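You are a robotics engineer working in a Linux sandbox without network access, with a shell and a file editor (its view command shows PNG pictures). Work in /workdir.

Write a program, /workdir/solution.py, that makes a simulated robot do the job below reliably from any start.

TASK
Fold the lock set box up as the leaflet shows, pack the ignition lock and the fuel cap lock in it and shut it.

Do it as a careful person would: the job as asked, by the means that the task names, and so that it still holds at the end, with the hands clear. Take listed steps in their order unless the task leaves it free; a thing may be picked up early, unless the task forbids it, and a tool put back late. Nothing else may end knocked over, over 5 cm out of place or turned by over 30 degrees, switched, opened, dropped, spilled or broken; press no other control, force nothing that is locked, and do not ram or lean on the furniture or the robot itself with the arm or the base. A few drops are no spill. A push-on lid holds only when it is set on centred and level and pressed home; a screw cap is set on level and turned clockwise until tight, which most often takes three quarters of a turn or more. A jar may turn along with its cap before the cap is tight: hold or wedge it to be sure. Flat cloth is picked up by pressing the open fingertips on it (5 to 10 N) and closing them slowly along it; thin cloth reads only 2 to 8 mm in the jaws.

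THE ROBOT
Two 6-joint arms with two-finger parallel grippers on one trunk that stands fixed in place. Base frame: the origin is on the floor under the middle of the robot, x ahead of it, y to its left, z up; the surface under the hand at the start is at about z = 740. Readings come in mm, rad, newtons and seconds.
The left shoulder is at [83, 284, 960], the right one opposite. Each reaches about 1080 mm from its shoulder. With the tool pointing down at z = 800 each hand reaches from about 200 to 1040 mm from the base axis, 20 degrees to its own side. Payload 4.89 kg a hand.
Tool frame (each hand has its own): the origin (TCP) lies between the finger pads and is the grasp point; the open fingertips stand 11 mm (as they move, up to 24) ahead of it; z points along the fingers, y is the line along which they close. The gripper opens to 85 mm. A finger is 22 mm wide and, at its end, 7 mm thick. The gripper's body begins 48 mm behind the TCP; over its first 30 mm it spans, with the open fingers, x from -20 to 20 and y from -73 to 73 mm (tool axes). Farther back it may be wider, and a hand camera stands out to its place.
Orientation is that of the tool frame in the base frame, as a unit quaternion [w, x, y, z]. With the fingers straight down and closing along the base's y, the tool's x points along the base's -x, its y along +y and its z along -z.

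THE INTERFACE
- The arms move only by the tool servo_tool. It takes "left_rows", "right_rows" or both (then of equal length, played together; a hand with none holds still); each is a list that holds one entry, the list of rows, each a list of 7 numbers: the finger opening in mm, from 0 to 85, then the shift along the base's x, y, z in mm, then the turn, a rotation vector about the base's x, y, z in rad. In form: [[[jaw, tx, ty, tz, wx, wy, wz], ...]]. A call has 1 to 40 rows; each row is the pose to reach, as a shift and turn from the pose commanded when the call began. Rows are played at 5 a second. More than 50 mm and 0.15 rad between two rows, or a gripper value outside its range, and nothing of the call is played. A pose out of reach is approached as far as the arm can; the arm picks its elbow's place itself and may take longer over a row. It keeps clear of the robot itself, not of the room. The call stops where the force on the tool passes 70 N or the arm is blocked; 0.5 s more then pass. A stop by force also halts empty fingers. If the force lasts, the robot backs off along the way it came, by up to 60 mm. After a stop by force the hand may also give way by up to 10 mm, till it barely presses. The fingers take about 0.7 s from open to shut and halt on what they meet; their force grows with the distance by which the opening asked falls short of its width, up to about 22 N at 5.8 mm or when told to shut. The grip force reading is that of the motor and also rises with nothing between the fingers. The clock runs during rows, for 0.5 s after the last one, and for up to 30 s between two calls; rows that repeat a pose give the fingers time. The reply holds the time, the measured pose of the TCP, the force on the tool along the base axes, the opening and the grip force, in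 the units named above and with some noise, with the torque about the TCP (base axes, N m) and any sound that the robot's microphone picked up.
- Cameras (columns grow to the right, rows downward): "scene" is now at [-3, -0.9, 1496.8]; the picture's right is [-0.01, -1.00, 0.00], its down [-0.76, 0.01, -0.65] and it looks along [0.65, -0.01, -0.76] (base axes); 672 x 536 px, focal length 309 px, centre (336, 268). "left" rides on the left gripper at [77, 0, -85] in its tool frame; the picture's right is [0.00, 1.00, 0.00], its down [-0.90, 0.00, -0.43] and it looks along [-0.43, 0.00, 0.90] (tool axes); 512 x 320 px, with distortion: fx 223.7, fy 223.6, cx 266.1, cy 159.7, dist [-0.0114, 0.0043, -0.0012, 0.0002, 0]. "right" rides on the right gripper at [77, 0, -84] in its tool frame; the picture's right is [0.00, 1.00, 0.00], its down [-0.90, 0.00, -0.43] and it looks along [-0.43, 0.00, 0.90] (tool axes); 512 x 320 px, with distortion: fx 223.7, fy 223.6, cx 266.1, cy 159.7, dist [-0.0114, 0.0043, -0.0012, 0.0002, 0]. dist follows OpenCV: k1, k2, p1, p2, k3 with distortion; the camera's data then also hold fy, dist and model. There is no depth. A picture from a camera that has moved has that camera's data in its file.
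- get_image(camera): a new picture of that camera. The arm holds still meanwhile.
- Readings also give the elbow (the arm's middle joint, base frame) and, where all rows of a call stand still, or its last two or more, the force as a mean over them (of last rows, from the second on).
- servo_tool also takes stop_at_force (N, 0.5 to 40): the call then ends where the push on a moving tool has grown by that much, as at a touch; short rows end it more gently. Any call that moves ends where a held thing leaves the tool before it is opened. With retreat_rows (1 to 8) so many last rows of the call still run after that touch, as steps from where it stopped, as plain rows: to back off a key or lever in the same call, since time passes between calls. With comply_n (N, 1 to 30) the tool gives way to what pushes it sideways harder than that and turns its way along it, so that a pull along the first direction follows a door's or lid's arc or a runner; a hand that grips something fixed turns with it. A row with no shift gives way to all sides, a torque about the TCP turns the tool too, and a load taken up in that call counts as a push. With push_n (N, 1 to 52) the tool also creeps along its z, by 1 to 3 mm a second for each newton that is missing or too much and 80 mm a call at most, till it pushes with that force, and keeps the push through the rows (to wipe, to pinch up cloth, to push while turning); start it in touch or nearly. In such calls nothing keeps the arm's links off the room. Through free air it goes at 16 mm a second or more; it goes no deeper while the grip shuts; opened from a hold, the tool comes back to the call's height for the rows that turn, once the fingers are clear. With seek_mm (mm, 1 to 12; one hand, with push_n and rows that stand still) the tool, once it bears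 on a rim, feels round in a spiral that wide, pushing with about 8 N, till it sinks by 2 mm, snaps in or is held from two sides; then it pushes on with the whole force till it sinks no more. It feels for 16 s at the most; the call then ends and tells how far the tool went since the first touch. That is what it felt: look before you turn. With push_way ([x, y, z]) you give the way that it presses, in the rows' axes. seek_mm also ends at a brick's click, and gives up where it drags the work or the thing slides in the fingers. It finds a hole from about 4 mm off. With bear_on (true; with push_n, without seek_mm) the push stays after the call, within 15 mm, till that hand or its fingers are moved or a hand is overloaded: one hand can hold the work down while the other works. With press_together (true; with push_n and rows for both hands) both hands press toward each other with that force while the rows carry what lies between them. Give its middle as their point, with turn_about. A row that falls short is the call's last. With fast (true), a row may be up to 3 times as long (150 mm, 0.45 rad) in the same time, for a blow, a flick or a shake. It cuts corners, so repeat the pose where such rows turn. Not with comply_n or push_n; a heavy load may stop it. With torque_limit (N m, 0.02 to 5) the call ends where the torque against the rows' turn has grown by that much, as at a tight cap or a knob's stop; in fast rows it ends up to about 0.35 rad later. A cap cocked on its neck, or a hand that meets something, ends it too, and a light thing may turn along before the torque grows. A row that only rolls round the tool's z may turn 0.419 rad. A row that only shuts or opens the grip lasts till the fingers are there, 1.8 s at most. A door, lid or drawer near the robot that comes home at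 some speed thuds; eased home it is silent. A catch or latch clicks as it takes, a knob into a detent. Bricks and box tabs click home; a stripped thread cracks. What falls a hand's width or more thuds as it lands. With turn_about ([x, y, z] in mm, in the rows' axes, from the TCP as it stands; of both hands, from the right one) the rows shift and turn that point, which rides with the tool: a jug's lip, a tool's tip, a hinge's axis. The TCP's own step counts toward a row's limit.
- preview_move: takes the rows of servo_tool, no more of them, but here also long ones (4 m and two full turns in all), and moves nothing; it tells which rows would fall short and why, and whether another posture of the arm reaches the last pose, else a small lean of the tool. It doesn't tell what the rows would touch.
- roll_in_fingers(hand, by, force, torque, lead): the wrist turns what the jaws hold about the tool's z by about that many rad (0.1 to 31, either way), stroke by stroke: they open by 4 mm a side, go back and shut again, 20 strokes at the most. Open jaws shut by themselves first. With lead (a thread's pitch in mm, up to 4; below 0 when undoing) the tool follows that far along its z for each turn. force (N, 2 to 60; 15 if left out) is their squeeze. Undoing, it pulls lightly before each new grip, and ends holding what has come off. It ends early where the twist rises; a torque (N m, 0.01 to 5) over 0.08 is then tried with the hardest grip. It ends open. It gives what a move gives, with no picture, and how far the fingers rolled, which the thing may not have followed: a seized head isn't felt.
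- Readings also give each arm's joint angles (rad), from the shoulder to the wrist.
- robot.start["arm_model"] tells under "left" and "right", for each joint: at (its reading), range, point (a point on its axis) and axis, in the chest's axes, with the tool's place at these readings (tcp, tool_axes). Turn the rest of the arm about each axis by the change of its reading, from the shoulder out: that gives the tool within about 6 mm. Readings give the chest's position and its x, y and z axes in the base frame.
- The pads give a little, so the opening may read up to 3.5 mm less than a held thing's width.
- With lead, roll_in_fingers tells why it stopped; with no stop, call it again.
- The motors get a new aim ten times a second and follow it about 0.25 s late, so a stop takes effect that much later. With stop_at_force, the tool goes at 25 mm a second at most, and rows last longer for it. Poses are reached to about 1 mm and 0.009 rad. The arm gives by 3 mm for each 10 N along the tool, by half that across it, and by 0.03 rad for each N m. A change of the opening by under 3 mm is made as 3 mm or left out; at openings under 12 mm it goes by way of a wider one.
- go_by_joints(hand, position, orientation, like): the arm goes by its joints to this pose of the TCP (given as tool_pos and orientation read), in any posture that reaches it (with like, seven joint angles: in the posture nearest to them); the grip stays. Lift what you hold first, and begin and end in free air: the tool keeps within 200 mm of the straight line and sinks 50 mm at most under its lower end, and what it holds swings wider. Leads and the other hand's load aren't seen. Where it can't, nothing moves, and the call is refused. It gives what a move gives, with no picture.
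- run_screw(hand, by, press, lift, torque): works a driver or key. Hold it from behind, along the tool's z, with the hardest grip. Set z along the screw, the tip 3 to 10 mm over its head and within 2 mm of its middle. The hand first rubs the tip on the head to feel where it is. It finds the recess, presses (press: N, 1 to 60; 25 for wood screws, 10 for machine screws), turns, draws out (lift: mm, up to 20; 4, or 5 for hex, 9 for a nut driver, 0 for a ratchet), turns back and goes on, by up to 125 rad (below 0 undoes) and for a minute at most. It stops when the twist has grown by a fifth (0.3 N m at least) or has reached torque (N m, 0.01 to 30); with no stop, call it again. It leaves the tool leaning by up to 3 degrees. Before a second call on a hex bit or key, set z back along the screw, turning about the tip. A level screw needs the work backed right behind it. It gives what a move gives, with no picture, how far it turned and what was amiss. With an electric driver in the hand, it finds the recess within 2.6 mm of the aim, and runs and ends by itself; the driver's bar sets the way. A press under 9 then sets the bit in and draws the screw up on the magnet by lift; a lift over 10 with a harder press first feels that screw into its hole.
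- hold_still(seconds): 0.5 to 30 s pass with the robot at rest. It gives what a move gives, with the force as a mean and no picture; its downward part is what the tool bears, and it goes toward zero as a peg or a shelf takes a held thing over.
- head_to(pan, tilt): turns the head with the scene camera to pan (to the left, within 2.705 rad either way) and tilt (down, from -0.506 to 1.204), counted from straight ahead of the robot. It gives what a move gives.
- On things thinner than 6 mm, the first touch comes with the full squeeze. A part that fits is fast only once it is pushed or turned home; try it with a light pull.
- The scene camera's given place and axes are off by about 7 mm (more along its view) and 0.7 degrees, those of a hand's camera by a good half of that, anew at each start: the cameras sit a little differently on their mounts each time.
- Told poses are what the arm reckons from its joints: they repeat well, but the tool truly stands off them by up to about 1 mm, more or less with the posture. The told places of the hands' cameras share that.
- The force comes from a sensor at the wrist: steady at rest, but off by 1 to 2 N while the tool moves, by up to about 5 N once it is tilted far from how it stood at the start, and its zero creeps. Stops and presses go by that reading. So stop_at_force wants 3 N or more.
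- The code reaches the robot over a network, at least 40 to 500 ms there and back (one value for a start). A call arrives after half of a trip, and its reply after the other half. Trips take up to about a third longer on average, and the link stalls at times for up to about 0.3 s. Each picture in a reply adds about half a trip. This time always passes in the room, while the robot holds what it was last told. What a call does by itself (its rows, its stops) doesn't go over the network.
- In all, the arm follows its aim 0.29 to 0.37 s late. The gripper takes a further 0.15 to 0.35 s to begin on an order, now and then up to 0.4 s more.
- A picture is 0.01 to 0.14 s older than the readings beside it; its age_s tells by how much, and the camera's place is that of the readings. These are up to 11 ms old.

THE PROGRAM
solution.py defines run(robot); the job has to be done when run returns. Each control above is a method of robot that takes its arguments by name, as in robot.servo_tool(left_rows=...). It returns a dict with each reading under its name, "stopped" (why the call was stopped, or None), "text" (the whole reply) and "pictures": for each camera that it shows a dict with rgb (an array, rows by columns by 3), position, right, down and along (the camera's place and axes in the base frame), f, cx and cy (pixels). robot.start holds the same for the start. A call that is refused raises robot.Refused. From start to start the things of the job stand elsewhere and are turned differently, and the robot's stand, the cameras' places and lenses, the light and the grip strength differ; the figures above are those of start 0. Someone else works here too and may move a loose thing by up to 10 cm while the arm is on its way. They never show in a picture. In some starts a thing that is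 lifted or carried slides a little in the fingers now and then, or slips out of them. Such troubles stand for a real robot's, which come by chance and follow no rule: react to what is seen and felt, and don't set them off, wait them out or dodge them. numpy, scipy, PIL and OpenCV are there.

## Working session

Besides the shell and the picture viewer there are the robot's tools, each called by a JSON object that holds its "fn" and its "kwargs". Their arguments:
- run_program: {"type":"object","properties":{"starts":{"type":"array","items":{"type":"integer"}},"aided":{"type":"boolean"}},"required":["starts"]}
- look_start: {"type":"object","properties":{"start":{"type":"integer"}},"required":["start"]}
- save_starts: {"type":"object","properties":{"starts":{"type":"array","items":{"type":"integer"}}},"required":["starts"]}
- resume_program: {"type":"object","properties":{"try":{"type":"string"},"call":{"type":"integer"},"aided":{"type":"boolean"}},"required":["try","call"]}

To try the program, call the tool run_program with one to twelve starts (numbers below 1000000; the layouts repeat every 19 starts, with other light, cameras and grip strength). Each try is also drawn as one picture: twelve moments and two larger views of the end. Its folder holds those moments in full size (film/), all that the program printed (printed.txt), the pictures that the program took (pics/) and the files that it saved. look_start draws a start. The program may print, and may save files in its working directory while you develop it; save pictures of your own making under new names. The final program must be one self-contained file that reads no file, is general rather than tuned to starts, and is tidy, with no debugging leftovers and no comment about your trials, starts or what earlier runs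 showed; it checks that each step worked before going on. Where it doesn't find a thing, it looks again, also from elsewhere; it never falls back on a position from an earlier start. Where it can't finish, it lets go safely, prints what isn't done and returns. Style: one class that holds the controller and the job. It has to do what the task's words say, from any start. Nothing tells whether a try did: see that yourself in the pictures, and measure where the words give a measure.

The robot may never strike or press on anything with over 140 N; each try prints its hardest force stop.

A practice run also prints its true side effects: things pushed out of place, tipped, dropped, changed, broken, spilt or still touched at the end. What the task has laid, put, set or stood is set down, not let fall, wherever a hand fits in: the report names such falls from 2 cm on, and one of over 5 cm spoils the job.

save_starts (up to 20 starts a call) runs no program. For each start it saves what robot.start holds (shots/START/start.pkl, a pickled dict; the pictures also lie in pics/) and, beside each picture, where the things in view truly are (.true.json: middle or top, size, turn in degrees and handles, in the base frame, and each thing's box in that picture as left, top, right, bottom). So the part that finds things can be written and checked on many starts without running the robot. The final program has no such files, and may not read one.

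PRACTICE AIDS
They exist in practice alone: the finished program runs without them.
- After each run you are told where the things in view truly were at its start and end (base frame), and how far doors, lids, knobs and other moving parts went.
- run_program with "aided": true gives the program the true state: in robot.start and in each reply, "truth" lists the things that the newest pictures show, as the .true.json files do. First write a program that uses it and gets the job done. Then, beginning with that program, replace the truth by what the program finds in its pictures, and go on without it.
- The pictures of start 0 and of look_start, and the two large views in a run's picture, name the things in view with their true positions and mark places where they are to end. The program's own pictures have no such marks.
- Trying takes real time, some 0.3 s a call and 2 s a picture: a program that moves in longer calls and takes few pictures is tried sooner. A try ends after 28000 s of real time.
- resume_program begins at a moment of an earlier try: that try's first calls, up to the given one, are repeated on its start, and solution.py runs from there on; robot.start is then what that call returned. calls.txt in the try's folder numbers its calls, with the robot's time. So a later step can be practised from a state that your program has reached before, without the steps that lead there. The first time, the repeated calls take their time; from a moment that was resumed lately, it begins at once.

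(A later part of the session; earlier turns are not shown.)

```bash
cd /workdir && cat src/4_see.py
```

```text
    def flat_panels(self):
        """The panels that still lie flat on the table, and the tray's walls once they are locked."""
        flat = set()
        for name, panel in self.panels.items():
            if not self.angles.get(name) and (panel[0] is None or panel[0] in flat):
                flat.add(name)
        return sorted(flat - {"floor"}) + ["tray"] * (self.angles.get("inner") == 90)

    def top_view(self, pic, grid, height=0):
        """What a picture shows on a level grid, which of it is the box, and the pixels behind it."""
        points = np.dstack([grid, np.full(grid.shape[:2], TABLE_Z + height)])
        eye, pixels = self.camera_frame(pic)[1], self.project(pic, points)
        box = self.cast(self.panel_frames(self.box, self.angles), eye, points - eye)[0] > 0
        return self.sample(pic, pixels), box, pixels

    def search_box(self, pic):
        """Looks for the box's shape all over the head camera's picture and takes its place if it fits."""
        grid, eye = MAP[::2, ::2], self.camera_frame(pic)[1]
        warmth = np.float32(self.top_view(pic, grid)[0] @ [2.0, -1.0, -1.0])
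        patch = np.stack(np.meshgrid(*[np.arange(-55, 56) * 2 * MAP_CELL] * 2, [TABLE_Z], indexing="ij"), -1)[:, :, 0]
        rays = patch + [*self.box[:2], 0] - eye
        found = []
        for yaw in self.box[2] + np.arange(-180, 180, 4):
            shape = self.cast(self.panel_frames([*self.box[:2], yaw], self.angles), eye, rays)[0] > 0
            ring = ndimage.binary_dilation(shape, iterations=4) & ~shape
            score = cv2.filter2D(warmth, -1, np.float32(shape / shape.sum() - ring / ring.sum()))
            found.append((score.max(), *grid.reshape(-1, 2)[score.argmax()], wrap(yaw)))
        pose, agreement = self.fit_box([pic], max(found)[1:], list(self.panels))
        if agreement > 0.4:
            self.box = pose
        return agreement > 0.4

    @staticmethod
    def foreign(top, box):
        """Where a top view shows neither the green table nor the box's brown card."""
        top = cv2.GaussianBlur(top, (0, 0), 1.2)
        green, warm = (top @ weights / (top.sum(-1) + 1) for weights in ([-1.0, 2.0, -1.0], [1.0, 0.0, -1.0]))
        table = green > np.median(np.append(green[green > 0.05], 0.1)) - 0.04
        card = warm > np.median(np.append(warm[box & (warm > 0.08)], 0.165)) - 0.085
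        return ~table & ~(ndimage.binary_dilation(box, iterations=3) & card)

    @staticmethod
    def blobs(mask, grid, area):
        """The patches of a mask that have at least this area, with their middles, headings and sizes."""
        cell = abs(grid[1, 0, 0] - grid[0, 0, 0])
        labels, count = ndimage.label(ndimage.binary_opening(mask))
        found = []
        for k in range(1, count + 1):
            points = grid[labels == k]
            if len(points) * cell ** 2 > area:
                axes = np.linalg.svd(points - points.mean(0), full_matrices=False)[2]
                low, high = np.percentile(points @ axes.T, [0.5, 99.5], axis=0)
                found.append({"middle": (low + high) / 2 @ axes, "points": points, "length": high[0] - low[0],
                              "breadth": high[1] - low[1], "heading": np.degrees(np.arctan2(axes[0, 1], axes[0, 0]))})
        return found

    def map_table(self, pic):
        """Finds the table's edges, the room that the furniture leaves and the loose things."""
        top, box, _ = self.top_view(pic, MAP)
        other = self.foreign(top, box)
        x, y = MAP[:, 0, 0], MAP[0, :, 1]
        across = np.nanmedian(np.where(box, np.nan, top[..., 1])[:, abs(y) < 450], axis=1)
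        self.table_edge = x[np.argmax(ndimage.gaussian_filter1d(across, 1, order=1) * (x > 330) * (x < 720))]
        along = np.median((top[..., 1] * ~other)[abs(x - self.table_edge - 170) < 130], axis=0)
        along = ndimage.gaussian_filter1d(along, 1, order=1) * (abs(y) > 400)
        other &= ~(self.is_card(top) & (x < self.table_edge + 40)[:, None])
        other |= (y <= y[np.argmax(along * (y < 0))]) | (y >= y[np.argmin(along * (y > 0))])
        other &= (x > self.table_edge + 10)[:, None]
        large = cv2.morphologyEx(np.uint8(other), cv2.MORPH_OPEN, np.ones((29, 29), np.uint8))
        fixed = other & ndimage.binary_dilation(large, iterations=8)
        self.clearance = ndimage.distance_transform_edt(~fixed) * MAP_CELL
        self.floor_room = np.minimum(self.clearance, ndimage.distance_transform_edt(~box) * MAP_CELL)
        eye = self.camera_frame(pic)[1]
        self.loose = []
        for blob in self.blobs(other & ~fixed, MAP, 700):
            blob["middle"] += (eye[:2] - blob["middle"]) * 17 / (eye[2] - TABLE_Z)
            if 35 < blob["length"] < 170 and self.stretch(blob["middle"]) < 1050:
                self.loose.append(blob)

    def stretch(self, point):
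        """How far the nearer arm has to reach for a point."""
        return min(np.linalg.norm(point[:2] - shoulder) for shoulder in self.shoulders.values())

    @staticmethod
    def on_map(values, points):
        cells = np.clip(np.round((np.asarray(points)[..., :2] - MAP[0, 0]) / MAP_CELL), 0, np.array(MAP.shape[:2]) - 1)
        return values[cells[..., 0].astype(int), cells[..., 1].astype(int)]

    def look_round(self, pan, tilt):
        """A picture from the head, with the hands out of the way."""
        self.stand_aside()
        self.call("head_to", pan=pan, tilt=tilt)
        return self.picture("scene")

    def look_at_box(self):
        """A picture from each hand, one over either half of the box."""
        axes, origin = self.box_axes(self.box)
        middle = origin + axes[:, 1] * 65
        return self.look_from({hand: self.view_pose(hand, middle + Y * np.sign(self.shoulders[hand][1]) * 135, 310)
                               for hand in HANDS})

    def locate_box(self):
        """Finds the box afresh with all three cameras, and what else is on the table."""
        for head in HEAD_POSES:
            scene = self.look_round(*head)
            if not self.search_box(scene):
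                continue
            pics = self.look_at_box()
            pose = self.fit_box(pics, self.box, self.flat_panels(), windows=(40, 20, 10))[0]
            mounts = dict(self.mounts)
            pose, agreement = self.fit_box(pics, pose, self.flat_panels(), not self.calibrated, windows=(8, 4, 2))
            if agreement > 0.45:
                self.box = pose
                if not self.angles:
                    self.fit_box([scene], pose, list(self.panels), calibrate=True, still=True, windows=(40, 20, 10, 5))
                self.map_table(scene)
                return pics
            self.mounts = mounts
        raise RuntimeError("the box is nowhere to be seen")

    def calibrate(self):
        """Looks at the flat blank from three sides with each hand, which shows how the cameras sit."""
        axes, origin = self.box_axes(self.box)
        pics = []
        for hand in HANDS:
            self.stand_aside()
            for camera, aim in ((95, 45), (180, 25), (265, 45)):
                point = origin + axes[:, 1] * 55 + aim * np.array([cos(camera), sin(camera), 0])
                if camera == 95:
                    self.go(hand, self.view_pose(hand, point, 280))
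                pics += self.look_from({hand: self.view_pose(hand, point, 280, camera, 8)})
        self.stand_aside()
        mounts = dict(self.mounts)
        pose, agreement = self.fit_box(pics, self.box, list(self.panels), calibrate=True)
        self.calibrated = agreement > 0.7
        self.box, self.mounts = (pose, self.mounts) if self.calibrated else (self.box, mounts)
        return self.calibrated

    def inspect(self):
        """Looks at the box from above and follows it if it has moved. Gives the pictures."""
        pics = self.look_at_box()
        pose, agreement = self.fit_box(pics, self.box, self.flat_panels(), windows=(10, 5, 3, 2))
        if agreement < 0.5:
            return self.locate_box()
        self.box = pose
        return pics

    def fluted_edge(self, name, angle):
        """Points along a panel's fluted edge when it stands at this angle, and their b in the flat blank."""
        a, low, high = FLUTED_EDGES[name[:-1]]
        b = np.arange(low, high, 0.7)
        matrix, shift = self.panel_frames(self.box, {**self.angles, name: angle})[name]
        return np.column_stack([np.full(len(b), a * signs([name])[0]), b, 0 * b]) @ matrix.T + shift, b

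    def flute_angle(self, pics, name):
        """The angle at which the flutes in a panel's upturned edge show best, and how well they show."""
        angles = np.arange(50, 126)
        lines, (b, *_) = zip(*[self.fluted_edge(name, angle) for angle in angles])
        score = 0
        for pic in pics:
            grey = self.sample(pic, self.project(pic, np.array(lines))).mean(-1)
            ripple = (grey / (ndimage.gaussian_filter1d(grey, 8) + 10) - 0.9) * (grey.min(1, keepdims=True) > 0)
            score += abs(ripple @ (np.exp(2j * np.pi * b / FLUTE_PITCH) * np.hanning(len(b)))) * 2 / len(b)
        return int(angles[np.argmax(ndimage.gaussian_filter1d(score, 1.5))]), score.max()

    def agreement(self, pics, names, angles):
        """How many points of these panels' outline the pictures show where these angles would put them."""
        frames, count = self.panel_frames(self.box, {**self.angles, **angles}), 0
        for pic in pics:
            found, pixels, normal, _ = self.match_outline(pic, frames, names, 1)
            expected = self.project(pic, self.edge_points(frames, self.camera_frame(pic)[1], names)[0][found])
            count += np.exp(-np.sum((pixels - expected) * normal, 1) ** 2 / 4).sum()
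        return count

    def measure_angle(self, pics, name):
        """How far a panel is folded, by its outline or its flutes. Looks more closely where these are faint."""
        if name[:-1] not in FLUTED_EDGES:
            return max(range(0, 100, 3), key=lambda angle: self.agreement(pics, [name], {name: angle}))
        angle, score = self.flute_angle(pics, name)
        if score < 0.12:
            point = self.fluted_edge(name, 85)[0].mean(0)[:2]
            hand = self.hand_for(point)
            angle, score = self.flute_angle([self.look_down(hand, point, 190)], name)
        return angle if score > 0.05 else 0
```

```bash
cd /workdir && cat src/5_place.py src/6_fold.py
```

```text
    # ------------------------------------------------------------------ laying the blank out for folding

    def feel_table(self):
        """Touches a free spot of the table with each hand, which tells at what height it reads there."""
        room = np.minimum(self.floor_room, MAP[..., 0] - self.table_edge)
        for blob in self.loose:
            room = np.minimum(room, np.linalg.norm(MAP - blob["middle"], axis=-1) - 55)
        for hand in HANDS:
            wanted = [self.table_edge + 120, np.sign(self.shoulders[hand][1]) * 250]
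            spot = MAP.reshape(-1, 2)[np.argmax(np.minimum(room, 70) * 10 - np.linalg.norm(MAP - wanted, axis=-1))]

            def over(height):
                return np.array([*spot, TABLE_Z + height + finger_length(0)]), FINGERS_DOWN, 0

            self.go(hand, over(130), over(50), over(50))
            if not self.go(hand, over(-12), step=3, stop_at_force=5) and abs(self.tip(hand)[2]) < 10:
                self.rise[hand] += self.tip(hand)[2]
                self.aim[hand] = self.measured(hand)[:2] + (0,)
            self.go(hand, over(50))
            self.stand_aside(hand)

    def choose_way_round(self):
        self.mirror = 1 if abs(wrap(self.box[2])) <= 90 else -1
        self.lid_hand, self.front_hand = HANDS[::self.mirror]

    def laid_out(self):
        """Whether the box lies where both hands reach all of it and the table bears it."""
        x, y, yaw = self.box
        return (abs(x - self.table_edge - 171) < 9 and -135 < y * self.mirror < 5
                and abs(wrap(yaw - 90 * (1 - self.mirror))) < 4)

    def in_base(self, points, box):
        axes, origin = self.box_axes(box)
        return np.asarray(points, float)[..., :2] @ axes[:2, :2].T + origin[:2]

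    def slide_path(self, goal, bulge):
        """Places of the blank on its way to the goal, swerving toward the robot by `bulge`."""
        swing = wrap(goal[2] - self.box[2])
        start, end = self.in_base((0, 55), self.box), self.in_base((0, 55), goal)
        path = []
        for t in np.linspace(0, 1, 8 + int((np.linalg.norm(end - start) + 4 * abs(swing) + 2 * bulge) / 12)):
            yaw = self.box[2] + swing * t
            middle = start + (end - start) * t - [bulge * sin(180 * t), 0]
            path.append(np.array([*(middle - self.in_base((0, 55), (0, 0, yaw))), yaw]))
        return path

    def room_beside(self, path, fingers=()):
        """For each cell of the map, how far it is from the blank's way and from the work area at its end."""
        taken = np.zeros(MAP.shape[:2], np.uint8)
        outline = np.vstack([panel[3] for panel in self.panels.values()]
                            + [np.add(finger, corner) for finger in fingers for corner in ((12, 12), (-12, -12))])
        for shape in [self.in_base(outline, box) for box in path] + [self.in_base(WORK_AREA, path[-1])]:
            cv2.fillConvexPoly(taken, cv2.convexHull(np.int32((shape - MAP[0, 0])[:, ::-1] / MAP_CELL + 0.5)), 1)
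        return cv2.distanceTransform(1 - taken, cv2.DIST_L2, 5) * MAP_CELL

    def plan_slide(self):
        """Chooses the goal, the path and the grip, and lists the loose things that are in the way."""
        outline = np.vstack([self.edges[name][0] for name in self.panels])
        plans = []
        for side, bulge, grip in itertools.product((-65, -45, -85, -25, -105), (0, 30, 70), BLANK_GRIPS):
            goal = np.array([self.table_edge + 171, side * self.mirror, 90 * (1 - self.mirror)])
            path = self.slide_path(goal, bulge)
            fingers = [np.add(point, np.multiply(normal, 16)) for point, normal in grip]
            tracks = np.array([self.in_base(fingers, box) for box in path])
            hands = HANDS if np.mean(tracks[:, 0, 1] - tracks[:, 1, 1]) > 0 else HANDS[::-1]
            gaps = np.array([self.on_map(self.clearance, self.in_base(outline, box)).min() for box in path])
            reach = np.linalg.norm(tracks - [self.shoulders[hand] for hand in hands], axis=-1).max()
            work = max(np.linalg.norm(self.in_base(point, goal) - self.shoulders[hand])
                       for hand, point in ((self.front_hand, (159, -25)), (self.lid_hand, (135, 90))))
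            room = self.room_beside(path, fingers)
            blocking = [blob for blob in self.loose if self.on_map(room, blob["middle"]) < blob["length"] / 2 + 20]
            cramped = (max(min(gaps[0], 20) - gaps.min(), 0) + max(35 - self.on_map(self.clearance, tracks).min(), 0)
                       + max(self.table_edge + 15 - tracks[..., 0].min(), 0))
            cost = (20 * cramped + max(reach - UPRIGHT_REACH, 0) + 10 * max(work - UPRIGHT_REACH, 0)
                    + 30 * len(blocking) + 0.3 * abs(side + 65) + 0.2 * bulge + 10 * BLANK_GRIPS.index(grip))
            plans.append((cost, path, dict(zip(hands, grip)), blocking, room))
        return min(plans, key=lambda plan: plan[0])[1:]

    def slide_blank(self, path, grip):
        """Pinches the flat blank between the sides of both hands' fingertips and slides it along the path."""
        axes = self.box_axes(path[len(path) // 2])[0]

        def poses(box, gap, height):
            for hand, (point, normal) in grip.items():
                way = 1 if (axes @ [*normal, 0])[0] < 0 else -1
                matrix = tool(np.degrees(np.arctan2(way * normal[1], way * normal[0])))
                place = (*np.add(point, np.multiply(normal, gap)), height)
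                own = self.box_axes(box)[0]
                lean = own.T @ self.reach_lean(hand, self.at(place, matrix, box=box)[0] + 11 * own @ [*normal, 0]) @ own
                yield self.at(place, lean @ matrix, edge=(-11 * way, 0, 0), box=box)

        def both(stations, **options):
            self.move(dict(zip(grip, zip(*[poses(*station) for station in stations]))), **options)

        both([(path[0], 10, 140), (path[0], 10, 60), (path[0], 10, 60)])
        pose, agreement = self.fit_box([self.picture(hand) for hand in grip], self.box, self.flat_panels())
        if agreement > 0.3 and np.linalg.norm((pose - self.box) * [1, 1, 4]) < 9:
            both([(path[0], 10, 12)])
            both([(path[0], 10, -0.7), (path[0], -1.5, -0.7)], step=4)
            if max(self.tip(hand)[2] for hand in grip) < 1.5:
                both([(box, -1.5, -0.7) for box in path])
                self.box = path[-1]
            both([(self.box, 8, -0.7), (self.box, 8, 10)], step=4)
        both([(self.box, 10, 140)])

    def lay_out_blank(self):
        """Slides the blank to the middle of the table, square to the robot, and clears the room round it."""
        self.locate_box()
        self.feel_table()
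        for _ in range(12):
            self.choose_way_round()
            if self.laid_out():
                path, grip, room = None, None, self.room_beside([self.box])
                blocking = [blob for blob in self.loose if self.on_map(room, blob["middle"]) < blob["length"] / 2 + 12]
            else:
                path, grip, blocking, room = self.plan_slide()
            if blocking:
                self.park(blocking[0], room)
            elif path:
                self.slide_blank(path, grip)
            elif self.calibrated or (self.calibrate() and self.laid_out()):
                return
            self.locate_box()
        raise RuntimeError("the blank could not be laid out for folding")

    # ------------------------------------------------------------------ folding

    def hold_down(self, hand, point, matrix, force):
        """Pins the card to the table with the shut fingertips."""
        self.go(hand, self.at((*point, 90), matrix), self.at((*point, 14), matrix))
        before = self.force(hand)
        self.go(hand, self.at((*point, CARD - force / 2.2), matrix), step=4)
        change = self.force(hand) - before
        if change[2] < 0.4 * force:
            raise RuntimeError("the holding finger does not bear on the card")
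        self.shift(hand, (0.35 * change[0], 0.35 * change[1], 0))

    def crease_pose(self, crease, way, matrix, out, up):
        """The pose with the finger's inner face `out` from a crease, in the panel's way, and `up` over it."""
        way = np.array([*way, 0.0])
        return self.at(np.array([*crease, CARD / 2]) + way * out + Z * up, matrix, edge=-11 * way @ matrix)

    def pry(self, hand, crease, way, width, matrix, angle=60, grip=16):
        """Raises a flat panel by its cut edge, pressing toward the crease. Gives the crease's place as felt."""
        def pose(out, up):
            return self.crease_pose(crease, way, matrix, out, up)

        def arc(angle, radius):
            return pose(radius * cos(angle), radius * sin(angle) - 1.5 * cos(angle))

        self.go(hand, pose(width + 8, 90), pose(width + 8, 8))
        before, radius = self.force(hand), width - 4
        self.go(hand, pose(width + 7, -2), pose(width + 3, -2), pose(radius, -2), step=3)
        for _ in range(4):
            missing = grip - (self.force(hand) - before)[:2] @ way
            if missing < 2:
                break
            radius -= min(missing / 2.4, 4)
            self.go(hand, pose(radius, -2), step=2)
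        error = (self.tip(hand, -11 * np.array([*way, 0]) @ matrix)[:2] - crease) @ way - width + 0.7
        if abs(error) < 6:
            crease, radius = np.add(crease, np.multiply(way, error)), radius - error
        self.go(hand, *[arc(a, radius) for a in range(5, angle + 1, 5)])
        self.go(hand, arc(angle - 5, width + 6), arc(45, width + 14), arc(10, width + 14), step=8)
        return crease

    def overbend(self, hand, crease, way, width, matrix, angle, dwell):
        """Pushes a raised panel over to `angle` and keeps it there, so that it springs back to upright."""
        def pose(a):
            if a <= 90:
                return self.crease_pose(crease, way, matrix, width * cos(a) + 1.5 * sin(a), width * sin(a) - 12)
            radius = width - 12
            return self.crease_pose(crease, way, matrix, radius * cos(a) + 1.5 * sin(a), radius * sin(a) - 1.5 * cos(a))

        self.go(hand, *[pose(a) for a in [*np.arange(30, angle, 8), angle]])
        if dwell:
            self.wait(dwell)
        self.go(hand, *[pose(a) for a in np.arange(angle - 10, 60, -10)],
                self.crease_pose(crease, way, matrix, width / 2 + 8, 90))

    def fold_up(self, hand, crease, way, width, matrix, angle, dwell, grip=16):
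        crease = self.pry(hand, crease, way, width, matrix, grip=grip)
        self.overbend(hand, crease, way, width, matrix, angle, dwell)

    def fold_until_done(self, fold, least):
        """Has `fold` bend the panels named in `least` until each is seen to stand at its least angle."""
        left = list(least)
        for attempt in range(4):
            fold(left, attempt)
            self.angles.update({name: least[name] for name in left})
            pics = self.inspect()
            self.angles.update({name: self.measure_angle(pics, name) for name in left})
            left = [name for name in left if self.angles[name] < least[name]]
            if not left:
                return
        raise RuntimeError("these panels do not stay up: " + ", ".join(left))

    def bend_sides(self, names, attempt):
        self.go(self.front_hand, self.at((0, -200, 140), tool()))
        self.hold_down(self.lid_hand, (0, 25), tool(180, 35, 90), 26)
        for s in signs(names):
            self.fold_up(self.front_hand, (s * 91.5, -25), (s, 0), 48.5, tool(), 149 + 3 * attempt, 10)
        self.go(self.front_hand, self.at((0, -160, 120), tool()))
        self.let_go(self.lid_hand, 55)

    def fold_sides(self):
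        self.inspect()
        self.fold_until_done(self.bend_sides, {"side-": 76, "side+": 76})

    def let_go(self, hand, back):
        """Lifts a holding finger off the card and draws it back along b."""
        point, (_, matrix, _) = self.tip(hand), self.aim[hand]
        matrix = self.box_axes(self.box)[0].T @ matrix @ np.diag([1, self.mirror, 1])
        self.go(hand, self.at((*point[:2], 14), matrix), self.at((point[0], point[1] + back, 110), matrix))

    def swing_ear(self, hand, side, end, angle, dwell):
        """Swings an ear of a standing side into the tray."""
        def pose(a, gap=0, height=14):
            along, out = np.array([-side * sin(a), end * cos(a)]), np.array([side * cos(a), end * sin(a)])
            point = np.array([side * 94, end * 65.5]) + 42 * along + out * (1.5 + gap + abs(out) @ [11, 14])
            return self.at((*point, height), tool())

        self.go(hand, pose(0, 18, 74), pose(0, 18))
        self.go(hand, *[pose(a) for a in np.linspace(0, angle, 19)])
        self.wait(dwell)
        self.go(hand, *[pose(a) for a in np.linspace(angle, 60, 8)], pose(60, 5, 74))

    def bend_ears(self, names, attempt):
        end = 1 if names[0].startswith("back") else -1
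        hand, holder = (self.lid_hand, self.front_hand)[::end]
        self.go(hand, self.at((0, end * 160, 120), tool()))
        self.hold_down(holder, (0, -end * 25), tool(180, 35, -end * 90), 14)
        for side in signs(names):
            self.swing_ear(hand, side, end, 150, 4 + 4 * attempt)
        self.go(hand, self.at((0, end * 160, 120), tool()))
        self.let_go(holder, -end * 45)

    def fold_ears(self):
        self.fold_until_done(self.bend_ears, {"front ear+": 68, "front ear-": 68})
        self.fold_until_done(self.bend_ears, {"back ear+": 68, "back ear-": 68})

    def fold_front(self):
        """Raises the front wall, rolls its inner half over the ears and presses the tabs into their slots."""
        hand, holder, holding = self.front_hand, self.lid_hand, tool(180, 38, 90)
        self.go(hand, self.at((0, -200, 120), tool(-90)))
        self.hold_down(holder, (0, -92), holding, 36)
        # A firm push along the inner wall keeps the narrow rim flat, so that the wall bends at its own crease.
        crease = self.pry(hand, (0, -120.5), (0, -1), 49.5, tool(-90), 65, 21)
        self.box[:2] = self.in_base((0, crease[1] + 120.5), self.box)
        self.go(hand, self.at((0, -210, 14), tool(180, 20, -90)))
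        self.let_go(holder, 42)
        self.hold_down(holder, (0, 45), holding, 18)

        raising = tool(-90, 20, -90)
        self.go(hand, self.at((0, -200, 14), raising))
        self.go(hand, *[self.at((0, -69 - 88 * cos(a), 8 + 72 * sin(a)), raising) for a in range(0, 91, 10)], step=10)
        self.go(hand, self.at((0, -58, 80), raising), self.at((0, -48, 74), raising))
        self.go(hand, self.at((0, -90, 84), raising), self.at((0, -150, 84), raising), step=15)

        def jaws(b, z, opening, lean=20):
            return self.at((40, b, z), tool(180, lean, -90), opening, edge=(0, opening / 2, 0))

        roll = [jaws(-65 + 36 * sin(a) - 1.5 * cos(a), 53 + 36 * cos(a) + 1.5 * sin(a), opening, lean)
                for a, opening, lean in ((60, 56, 20), (75, 53, 20), (90, 47, 20), (105, 43, 15), (120, 39, 10),
                                         (135, 33, 5), (150, 25, 0), (165, 17, 0))]
        self.go(hand, jaws(-150, 80, 56))
        self.go(hand, jaws(-100, 78, 56), jaws(-50, 78, 56), step=10)
        self.go(hand, *roll, step=2)
        self.let_go(holder, 15)
        self.pinch_wall(18)
        locked = False
        for attempt in range(4):
            if attempt or self.opening(hand) > 14:
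                self.free_tabs()
            locked = self.opening(hand) <= 14 and self.press_tabs_home()
            if locked:
                break
        self.release(hand, 20)
        if not locked:
            raise RuntimeError("the inner wall's tabs did not click into their slots")
        self.angles.update(dict.fromkeys(("front", "rim", "inner", "side+", "side-", "front ear+", "front ear-"), 90))
        self.inspect()

    def pinch_wall(self, height, jaw=7):
        self.go(self.front_hand, self.at((40, -65.5, height), tool(), jaw), step=4)
        self.wait(1)

    def free_tabs(self):
        """Draws the pinched inner wall up a little, so that its tabs stop dragging on the floor."""
        self.hold_down(self.lid_hand, (0, 45), tool(180, 38, 90), 18)
        self.shift(self.front_hand, jaw=24)
        self.settle_aim(self.front_hand)
        for height, jaw in ((16, 24), (16, 7), (28, 7), (19, 7)):
            self.pinch_wall(height, jaw)
        self.let_go(self.lid_hand, 15)

    def press_tabs_home(self):
        """Presses on the rim of the wall that the other hand pinches. True if the tabs were heard to click."""
        hand, leaning = self.lid_hand, tool(180, 35, 180)

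        def press(z):
            return self.at((-55, -64.5, z), leaning, edge=(11, 0, 0))

        self.sounds = ""
        self.go(hand, self.at((-55, 60, 100), leaning), press(75))
        before = self.force(hand)
        self.go(hand, press(56))
        for z in range(46, 12, -3):
            self.go(hand, press(z), step=2)
            if (self.force(hand) - before)[2] > (40 if "click" in self.sounds else 54):
                break
        self.wait(2)
        if "click" in self.sounds:
            # The pinch's friction would keep the inner wall from sinking the last millimetre.
            self.shift(self.front_hand, jaw=20)
            self.wait(2)
        self.go(hand, press(75), step=10)
        self.go(hand, self.at((-55, 100, 100), leaning))
        return "click" in self.sounds

    def bend_lid_flaps(self, names, attempt):
        hand, holder, holding = self.lid_hand, self.front_hand, tool(180, 35, -90)
        self.move({holder: [self.at((0, -20, 140), holding)], hand: [self.at((0, 260, 140), tool())]})
        if signs(names):
            self.hold_down(holder, (0, 157), holding, 22)
            for s in signs(names):
                self.fold_up(hand, (s * 87, 205), (s, 0), 40, tool(), 164, 10 + 8 * attempt, grip=14)
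            self.let_go(holder, 0)
        if "flap" in names:
            self.go(hand, self.at((60, 300, 120), tool()), self.at((0, 300, 120), tool(90)))
            self.hold_down(holder, (0, 178), holding, 24)
            self.fold_up(hand, (0, 245), (0, 1), 39, tool(90), 110, 0, grip=18)
            self.let_go(holder, -20)
        self.go(holder, self.at((0, -65, 140), tool()))

    def fold_lid_flaps(self):
        self.fold_until_done(self.bend_lid_flaps, {"wing-": 90, "wing+": 90, "flap": 39})
```

```bash
cd /workdir && cat src/7_locks.py src/8_shut.py
```

```text
    # ------------------------------------------------------------------ handling the locks

    def see_locks(self, pic, near):
        """The locks round a point that lie wholly in a hand's picture, clear of its open fingers, by name."""
        grid = np.stack(np.meshgrid(*[np.arange(-190, 190, 1.25)] * 2, indexing="ij"), -1) + near
        top, box, pixels = self.top_view(pic, grid, 17)
        last_row = np.where(abs(pixels[..., 0] - pic["cx"]) < 58, 275, 182)
        clear = (top.max(-1) > 0) & (pixels[..., 1] < last_row) & (grid[..., 0] > self.table_edge + 5)
        mask = self.foreign(top, box) | ~clear
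        # A ring round the cap's blue keyhole parts it from whatever it touches.
        for keyhole in self.blobs(clear & (top @ [-1.0, 0.0, 1.0] > 0.12 * top.sum(-1) + 15), grid, 70):
            mask &= abs(np.linalg.norm(grid - keyhole["middle"], axis=-1) - 35) > 1.5
        labels = ndimage.label(ndimage.binary_opening(mask, iterations=2) | ~clear)[0]
        blobs = self.blobs((labels > 0) & ~np.isin(labels, labels[~clear]), grid, 1000)
        found = {}
        for blob in sorted(blobs, key=lambda blob: -np.linalg.norm(blob["middle"] - near)):
            if 45 < blob["length"] < 130:
                name = "ignition lock" if blob["length"] > 74 else "fuel cap lock"
                found[name] = dict(blob, name=name)
        return found

    def examine(self, near, names):
        """Looks down on a point with the nearer hand. Gives the nearest of these locks that it sees there."""
        hand = self.hand_for(near)
        for _ in range(3):
            seen = self.see_locks(self.look_down(hand, near, 270), near)
            lock = min((seen[name] for name in names if name in seen), default=None,
                       key=lambda lock: np.linalg.norm(lock["middle"] - near))
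            if lock is None or np.linalg.norm(lock["middle"] - near) < 30:
                break
            near = lock["middle"]
        return lock and dict(lock, hand=hand)

    def find_lock(self, name, hints):
        """Looks for a lock at the hinted places, where the head sees loose things, and all round the box."""
        for head in HEAD_POSES:
            self.map_table(self.look_round(*head))
            loose = sorted(self.loose, key=lambda blob: abs(blob["length"] - 2 * LOCKS[name]["radius"]))
            places = hints + [blob["middle"] for blob in loose]
            if head == HEAD_POSES[-1]:
                places += list(self.in_base([(a, b) for a in (-70, 150) for b in (-330, -130, 60, 250, 440)], self.box))
            for place in places:
                lock = self.examine(place, [name])
                if lock:
                    return lock
        raise RuntimeError(f"the {name} is nowhere to be seen")

    def room_at(self, points, lock):
        """How far points are from the box, the furniture and all loose things but this lock."""
        room = self.on_map(self.floor_room, points)
        for blob in self.loose:
            if np.linalg.norm(blob["middle"] - lock["middle"]) > 35:
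                room = np.minimum(room, np.linalg.norm(points - blob["middle"], axis=-1) - blob["length"] / 2)
        return room

    @staticmethod
    def carrying_pose(lock, point, height, spin=0, jaw=0):
        """The pose with the fingertips, were they shut on the lock, `height` over a point of the table."""
        matrix = turn(Z, spin) @ lock["axes"]
        tip = np.array([*point, TABLE_Z + height])
        return tip - matrix[:, 2] * finger_length(LOCKS[lock["name"]]["width"]), matrix, jaw

    def holds(self, hand):
        return self.aim[hand][2] == 0 and self.opening(hand) > 18

    def grasp(self, lock):
        """Takes hold of a lock that still lies where it was seen. True if it is then in the hand."""
        hand, middle, width = lock["hand"], lock["middle"], LOCKS[lock["name"]]["width"]
        if lock["name"] == "ignition lock" or lock["breadth"] < 46:
            lock["azimuth"] = 180 + wrap(lock["heading"], 180)
        else:
            lock["azimuth"] = max((180, 150, 210, 120, 240, 90, 270), key=lambda a: min(25, self.room_at(
                middle + np.outer([-1, 1], [-sin(a), cos(a)]) * (width / 2 + 18), lock).min()))
        lock["axes"] = self.reach_lean(hand, middle) @ tool(lock["azimuth"])

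        def over(height, jaw):
            return self.carrying_pose(lock, middle, height, jaw=jaw)

        self.go(hand, over(115, 85), over(62, 85), over(62, 85), over(62, 85))
        again = self.see_locks(self.picture(hand), middle).get(lock["name"])
        jaw = width + (14 if self.in_tray(lock) else 24)
        if again and np.linalg.norm(again["middle"] - middle) < 10:
            self.go(hand, over(62, jaw))
            if self.go(hand, over(8, jaw), step=5, stop_at_force=6):
                self.go(hand, over(8, 0))
                self.wait(0.5)
                if self.holds(hand):
                    return True
            self.shift(hand, jaw=jaw)
        self.go(hand, over(115, jaw))
        return False

    def carry(self, lock, goal, spin):
        """Carries a lock to over the goal, turning it by `spin`, no higher than what is in the way asks for."""
        start = np.array(self.in_base(self.tip(lock["hand"]), self.box))
        share = np.linspace(0, 1, int(max(np.linalg.norm(goal - start) / 25, abs(spin) / 7)) + 3)
        points = start + np.outer(share, goal - start)
        high = ndimage.binary_dilation(self.room_at(points, lock) < LOCKS[lock["name"]]["radius"] + 15)
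        heights = np.where(high, 74 if self.angles else 56, 24)
        poses = [self.carrying_pose(lock, point, height, spin * t) for point, height, t in zip(points, heights, share)]
        return self.go(lock["hand"], *poses, step=28, holding=True) and self.holds(lock["hand"])

    def lower(self, hand):
        """Lowers what the hand holds until it bears on something. Gives the height of the fingertips then."""
        for _ in range(3):
            height = self.tip(hand)[2]
            self.shift(hand, (0, 0, 3 - height), step=4, stop_at_force=4.5, holding=True)
            if not self.holds(hand) or self.tip(hand)[2] < 16 or self.tip(hand)[2] > height - 2:
                break
        return self.tip(hand)[2]

    def transfer(self, lock, goal, spin=0):
        """Takes a grasped lock to the goal and sets it down. False if it left the fingers or the place was taken."""
        hand = lock["hand"]
        arrived = self.carry(lock, goal, spin)
        if arrived and self.lower(hand) > 34 and self.holds(hand):
            arrived, lock["axes"] = False, self.aim[hand][1]
            if self.carry(lock, lock["middle"], -spin):
                self.lower(hand)
        elif not arrived and self.holds(hand):
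            self.lower(hand)
        arrived = arrived and self.holds(hand)
        if self.holds(hand):
            self.release(hand)
        else:
            print(f"The {lock['name']} has slipped out of the fingers and has to be picked up again.")
        self.go(hand, self.lifted(hand, 110))
        return arrived

    def park(self, blob, room):
        """Moves a lock to the nearest free spot that is out of the blank's way."""
        lock = self.examine(blob["middle"], LOCKS)
        if lock is None or np.linalg.norm(lock["middle"] - blob["middle"]) > 40:
            return
        shoulder = self.shoulders[lock["hand"]]
        spare = np.min([room - 45, self.room_at(MAP, lock) - 50, MAP[..., 0] - self.table_edge - 40,
                        860 - np.linalg.norm(MAP - shoulder, axis=-1), MAP[..., 1] * np.sign(shoulder[1])], axis=0)
        spare = np.minimum(spare - LOCKS[lock["name"]]["radius"], 0)
        spot = MAP.reshape(-1, 2)[np.argmax(20 * spare - np.linalg.norm(MAP - lock["middle"], axis=-1))]
        if self.grasp(lock):
            self.transfer(lock, spot)

    def in_tray(self, lock):
        axes, origin = self.box_axes(self.box)
        a, b = ((lock["points"] - origin[:2]) @ axes[:2, :2]).T
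        return abs(a).max() < 97 and -68 < b.min() and b.max() < 72

    def place_in_tray(self, name, others):
        """The first of a lock's places in the tray that the other lock leaves free."""
        places = self.in_base(LOCKS[name]["places"], self.box)
        room = [min([np.linalg.norm(other["points"] - place, axis=1).min() for other in others] + [33])
                for place in places]
        return places[np.argmax(room)]

    def pack_locks(self):
        """Goes on until both locks are seen in the tray. One that has slipped into it is set down properly if the
        fingers get round it."""
        settled = set()
        for _ in range(14):
            seen = {}
            for pic in sorted(self.inspect(), key=lambda pic: pic["name"] == self.front_hand):
                seen.update(self.see_locks(pic, self.in_base((0, 50), self.box)))
            inside = {name: lock for name, lock in seen.items() if self.in_tray(lock)}
            settled &= set(inside)
            name = next((name for name in LOCKS if name not in settled), None)
            if name is None:
                return
            lock = self.find_lock(name, [seen[name]["middle"]] if name in seen else [])
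            goal = self.place_in_tray(name, [inside[other] for other in inside if other != name])
            if self.grasp(lock):
                azimuth = 180 + self.mirror * wrap(LOCKS[name]["azimuth"] - 180) + wrap(self.box[2], 180)
                if self.transfer(lock, goal, azimuth - lock["azimuth"]):
                    settled.add(name)
            elif name in inside:
                settled.add(name)
        raise RuntimeError(f"the {name} could not be put in the tray")

    # ------------------------------------------------------------------ shutting the lid

    def raise_lid(self):
        """Lifts the flat lid by its flap, gets a finger under it and pushes it up and over the tray."""
        hand, flap = self.lid_hand, self.angles["flap"]

        def on_flap(a, jaw, out=22):
            b, z = 176 + out * cos(flap), out * sin(flap)
            point = (0, 69 + b * cos(a) - z * sin(a), 1.5 + b * sin(a) + z * cos(a))
            return self.at(point, tool(180, flap - 90 + a, -90))[:2] + (jaw,)

        self.go(hand, on_flap(0, 28, 100), on_flap(0, 28))
        self.go(hand, on_flap(0, 0))
        self.go(hand, *[on_flap(a, 0) for a in range(4, 61, 4)])
        self.wait(3)
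        self.go(hand, *[on_flap(a, 0) for a in range(56, 27, -4)])
        self.go(hand, on_flap(28, 36))
        self.go(hand, on_flap(28, 36, 70))

        def under(a):
            radius = 176 + a / 45
            return self.at((0, 69 + radius * cos(a), 1.5 + radius * sin(a)), tool(-90, np.clip(75 - a, 0, 52), 90),
                           edge=(11, 0, -25))

        low = tool(-90, 50, 90)
        self.go(hand, self.at((0, 310, 170), tool()), self.at((0, 310, 100), low), self.at((0, 280, 40), low))
        self.go(hand, under(14))
        self.go(hand, *[under(a) for a in range(18, 91, 3)])
        self.go(hand, *[self.at(self.lid_point(a, 104 + (a - 90) / 9), tool(-90), edge=(11, 0, 0))
                        for a in range(93, 136, 3)])
        self.go(hand, self.on_lid(135, 95))

    def right_lid(self):
        """Brings a lid that has sprung half open back over the tray. The back wall has to stand first,
        or the wings catch on the ears."""
        hand, low = self.lid_hand, tool(180, 50, 90)
        self.go(hand, self.at((0, 260, 200), tool()), self.at((0, 240, 60), low), self.at((0, 150, 14), low))
        self.go(hand, *[self.at((0, 71 + 42 * cos(a), 1.5 + 42 * sin(a)), low) for a in range(20, 91, 5)])
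        self.go(hand, self.at((0, 72, 58), low), self.at(self.lid_point(133, 40), low), self.on_lid(143, 76), step=4)

    @staticmethod
    def lid_point(angle, radius):
        """A point on the lid's outer face when the back wall stands and the lid has turned by `angle` in all."""
        return 0, 69 + radius * cos(angle) + 1.5 * sin(angle), 49.5 + radius * sin(angle) - 1.5 * cos(angle)

    def on_lid(self, angle, radius, jaw=0):
        """The pose with the tip of the finger nearer the flap on the lid."""
        return self.at(self.lid_point(angle, radius), tool(180, 20, 90), jaw, edge=(0, -jaw / 2, 0))

    def tuck_lid(self):
        """Lowers the lid while the other hand guides the flap in behind the front wall, and presses it home.

        One finger bears on the lid, and the other backs the box against the guide's push. True if the lid
        went all the way down."""
        hand, guide = self.lid_hand, self.front_hand

        def astride(angle, gap=0):
            return self.at((0, 70 + gap, 41), tool(180, 0.943 * (187.3 - angle), 90), 85, edge=(0, 42.5, 0))

        def on_flap(b, z):
            return self.at((0, b, z), tool(-90, 14, -90), edge=(-11, 0, 0))

        self.go(hand, *[self.on_lid(150, 76, jaw) for jaw in (0, 14, 28, 42, 54, 64, 72, 79, 85)], step=4)
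        self.go(hand, astride(153, 10), astride(156), step=4)
        # The guide's side has to meet the flap's edge: a push on the flap's face would only lower the lid.
        catch = 93 + 39.5 * sin(155 + self.angles["flap"])
        self.go(guide, on_flap(-150, catch + 10), on_flap(-100, catch))
        before = self.force(hand)
        self.go(guide, on_flap(-82, catch), on_flap(-60, 52 + catch / 4), on_flap(-51, 68), step=4)
        for push in (0, 4, 8):
            self.go(hand, astride(156), step=3)
            for a, b, z in ((159, -51, 65), (162, -53, 62), (165, -55, 61), (168, -58, 61)):
                self.move({hand: [astride(a)], guide: [on_flap(b + push, z)]}, step=3)
            if (self.force(hand) - before)[2] < 10:
                break
        self.go(guide, on_flap(-90, 70), on_flap(-120, 70))
        self.go(hand, *[astride(a) for a in range(170, 183, 2)], stop_at_force=20)
        self.wait(5)
        home = self.tip(hand, (0, -42.5, 0))[2] < 55
        self.shift(hand, (0, 6, 20), step=4)
        self.shift(hand, (0, 0, 80))
        return home

    def lid_is_down(self):
        """Looks across the box from low down, where a lid that has come up stands out against the table."""
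        self.stand_aside(self.lid_hand)
        view = self.view_pose(self.front_hand, self.box[:2] + [30, 0], 200, lean=-35)
        pic = self.look_from({self.front_hand: view})[0]
        self.angles.update({"back": 90, "lid": 90, "flap": 90})
        grid = np.stack(np.meshgrid(np.arange(-90, 135, 2), np.arange(-130, 130, 2), indexing="ij"), -1) + self.box[:2]
        top, box, _ = self.top_view(pic, grid, 50)
        return np.sum(self.is_card(top) & ~ndimage.binary_dilation(box, iterations=5)) < 60

    def shut_lid(self):
        holder, holding = self.front_hand, tool(180, 50, -90)
        for bring_over in (self.raise_lid, self.right_lid, self.right_lid):
            self.go(holder, self.at((-91.5, -35, 110), holding), self.at((-91.5, -35, 60), holding))
            self.go(holder, self.at((-91.5, -35, 44), holding), step=3)
            bring_over()
            self.go(holder, self.at((-91.5, -40, 60), holding), self.at((-91.5, -120, 90), holding),
                    self.at((-30, -260, 90), holding))
            home = self.tuck_lid()
            if self.lid_is_down() and home:
                return
            self.angles.update({"back": 50, "lid": 50, "flap": 27})
            pic = self.look_down(holder, self.in_base((0, -70), self.box), 310)
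            self.box, agreement = self.fit_box([pic], self.box, ["tray"], windows=(30, 14, 7, 3, 2))
            if agreement < 0.4:
                break
        raise RuntimeError("the lid does not stay down")

    # ------------------------------------------------------------------ the job

    def withdraw(self):
        """Sets down or lets go of what the hands hold, and takes them clear."""
        for hand in HANDS:
            if self.holds(hand):
                self.lower(hand)
            if 2 < self.opening(hand) < 70:
                self.release(hand)
        self.stand_aside()

    def run(self):
        steps = [("laying the blank out", self.lay_out_blank),
                 ("folding the sides up", self.fold_sides),
                 ("folding the ears in", self.fold_ears),
                 ("locking the front wall", self.fold_front),
                 ("folding the lid's wings and flap up", self.fold_lid_flaps),
                 ("packing the locks", self.pack_locks),
                 ("shutting the lid", self.shut_lid)]
        for k, (_, step) in enumerate(steps):
            try:
                step()
            except Exception as trouble:
                print(f"Stopped because {trouble}. Not done: " + ", ".join(name for name, _ in steps[k:]) + ".")
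                break
        else:
            print("The box is folded, both locks are in it and its lid is shut.")
        try:
            self.withdraw()
        except Exception as trouble:
            print(f"The hands could not be taken clear because {trouble}.")


def run(robot):
    LockSetPacker(robot).run()
```

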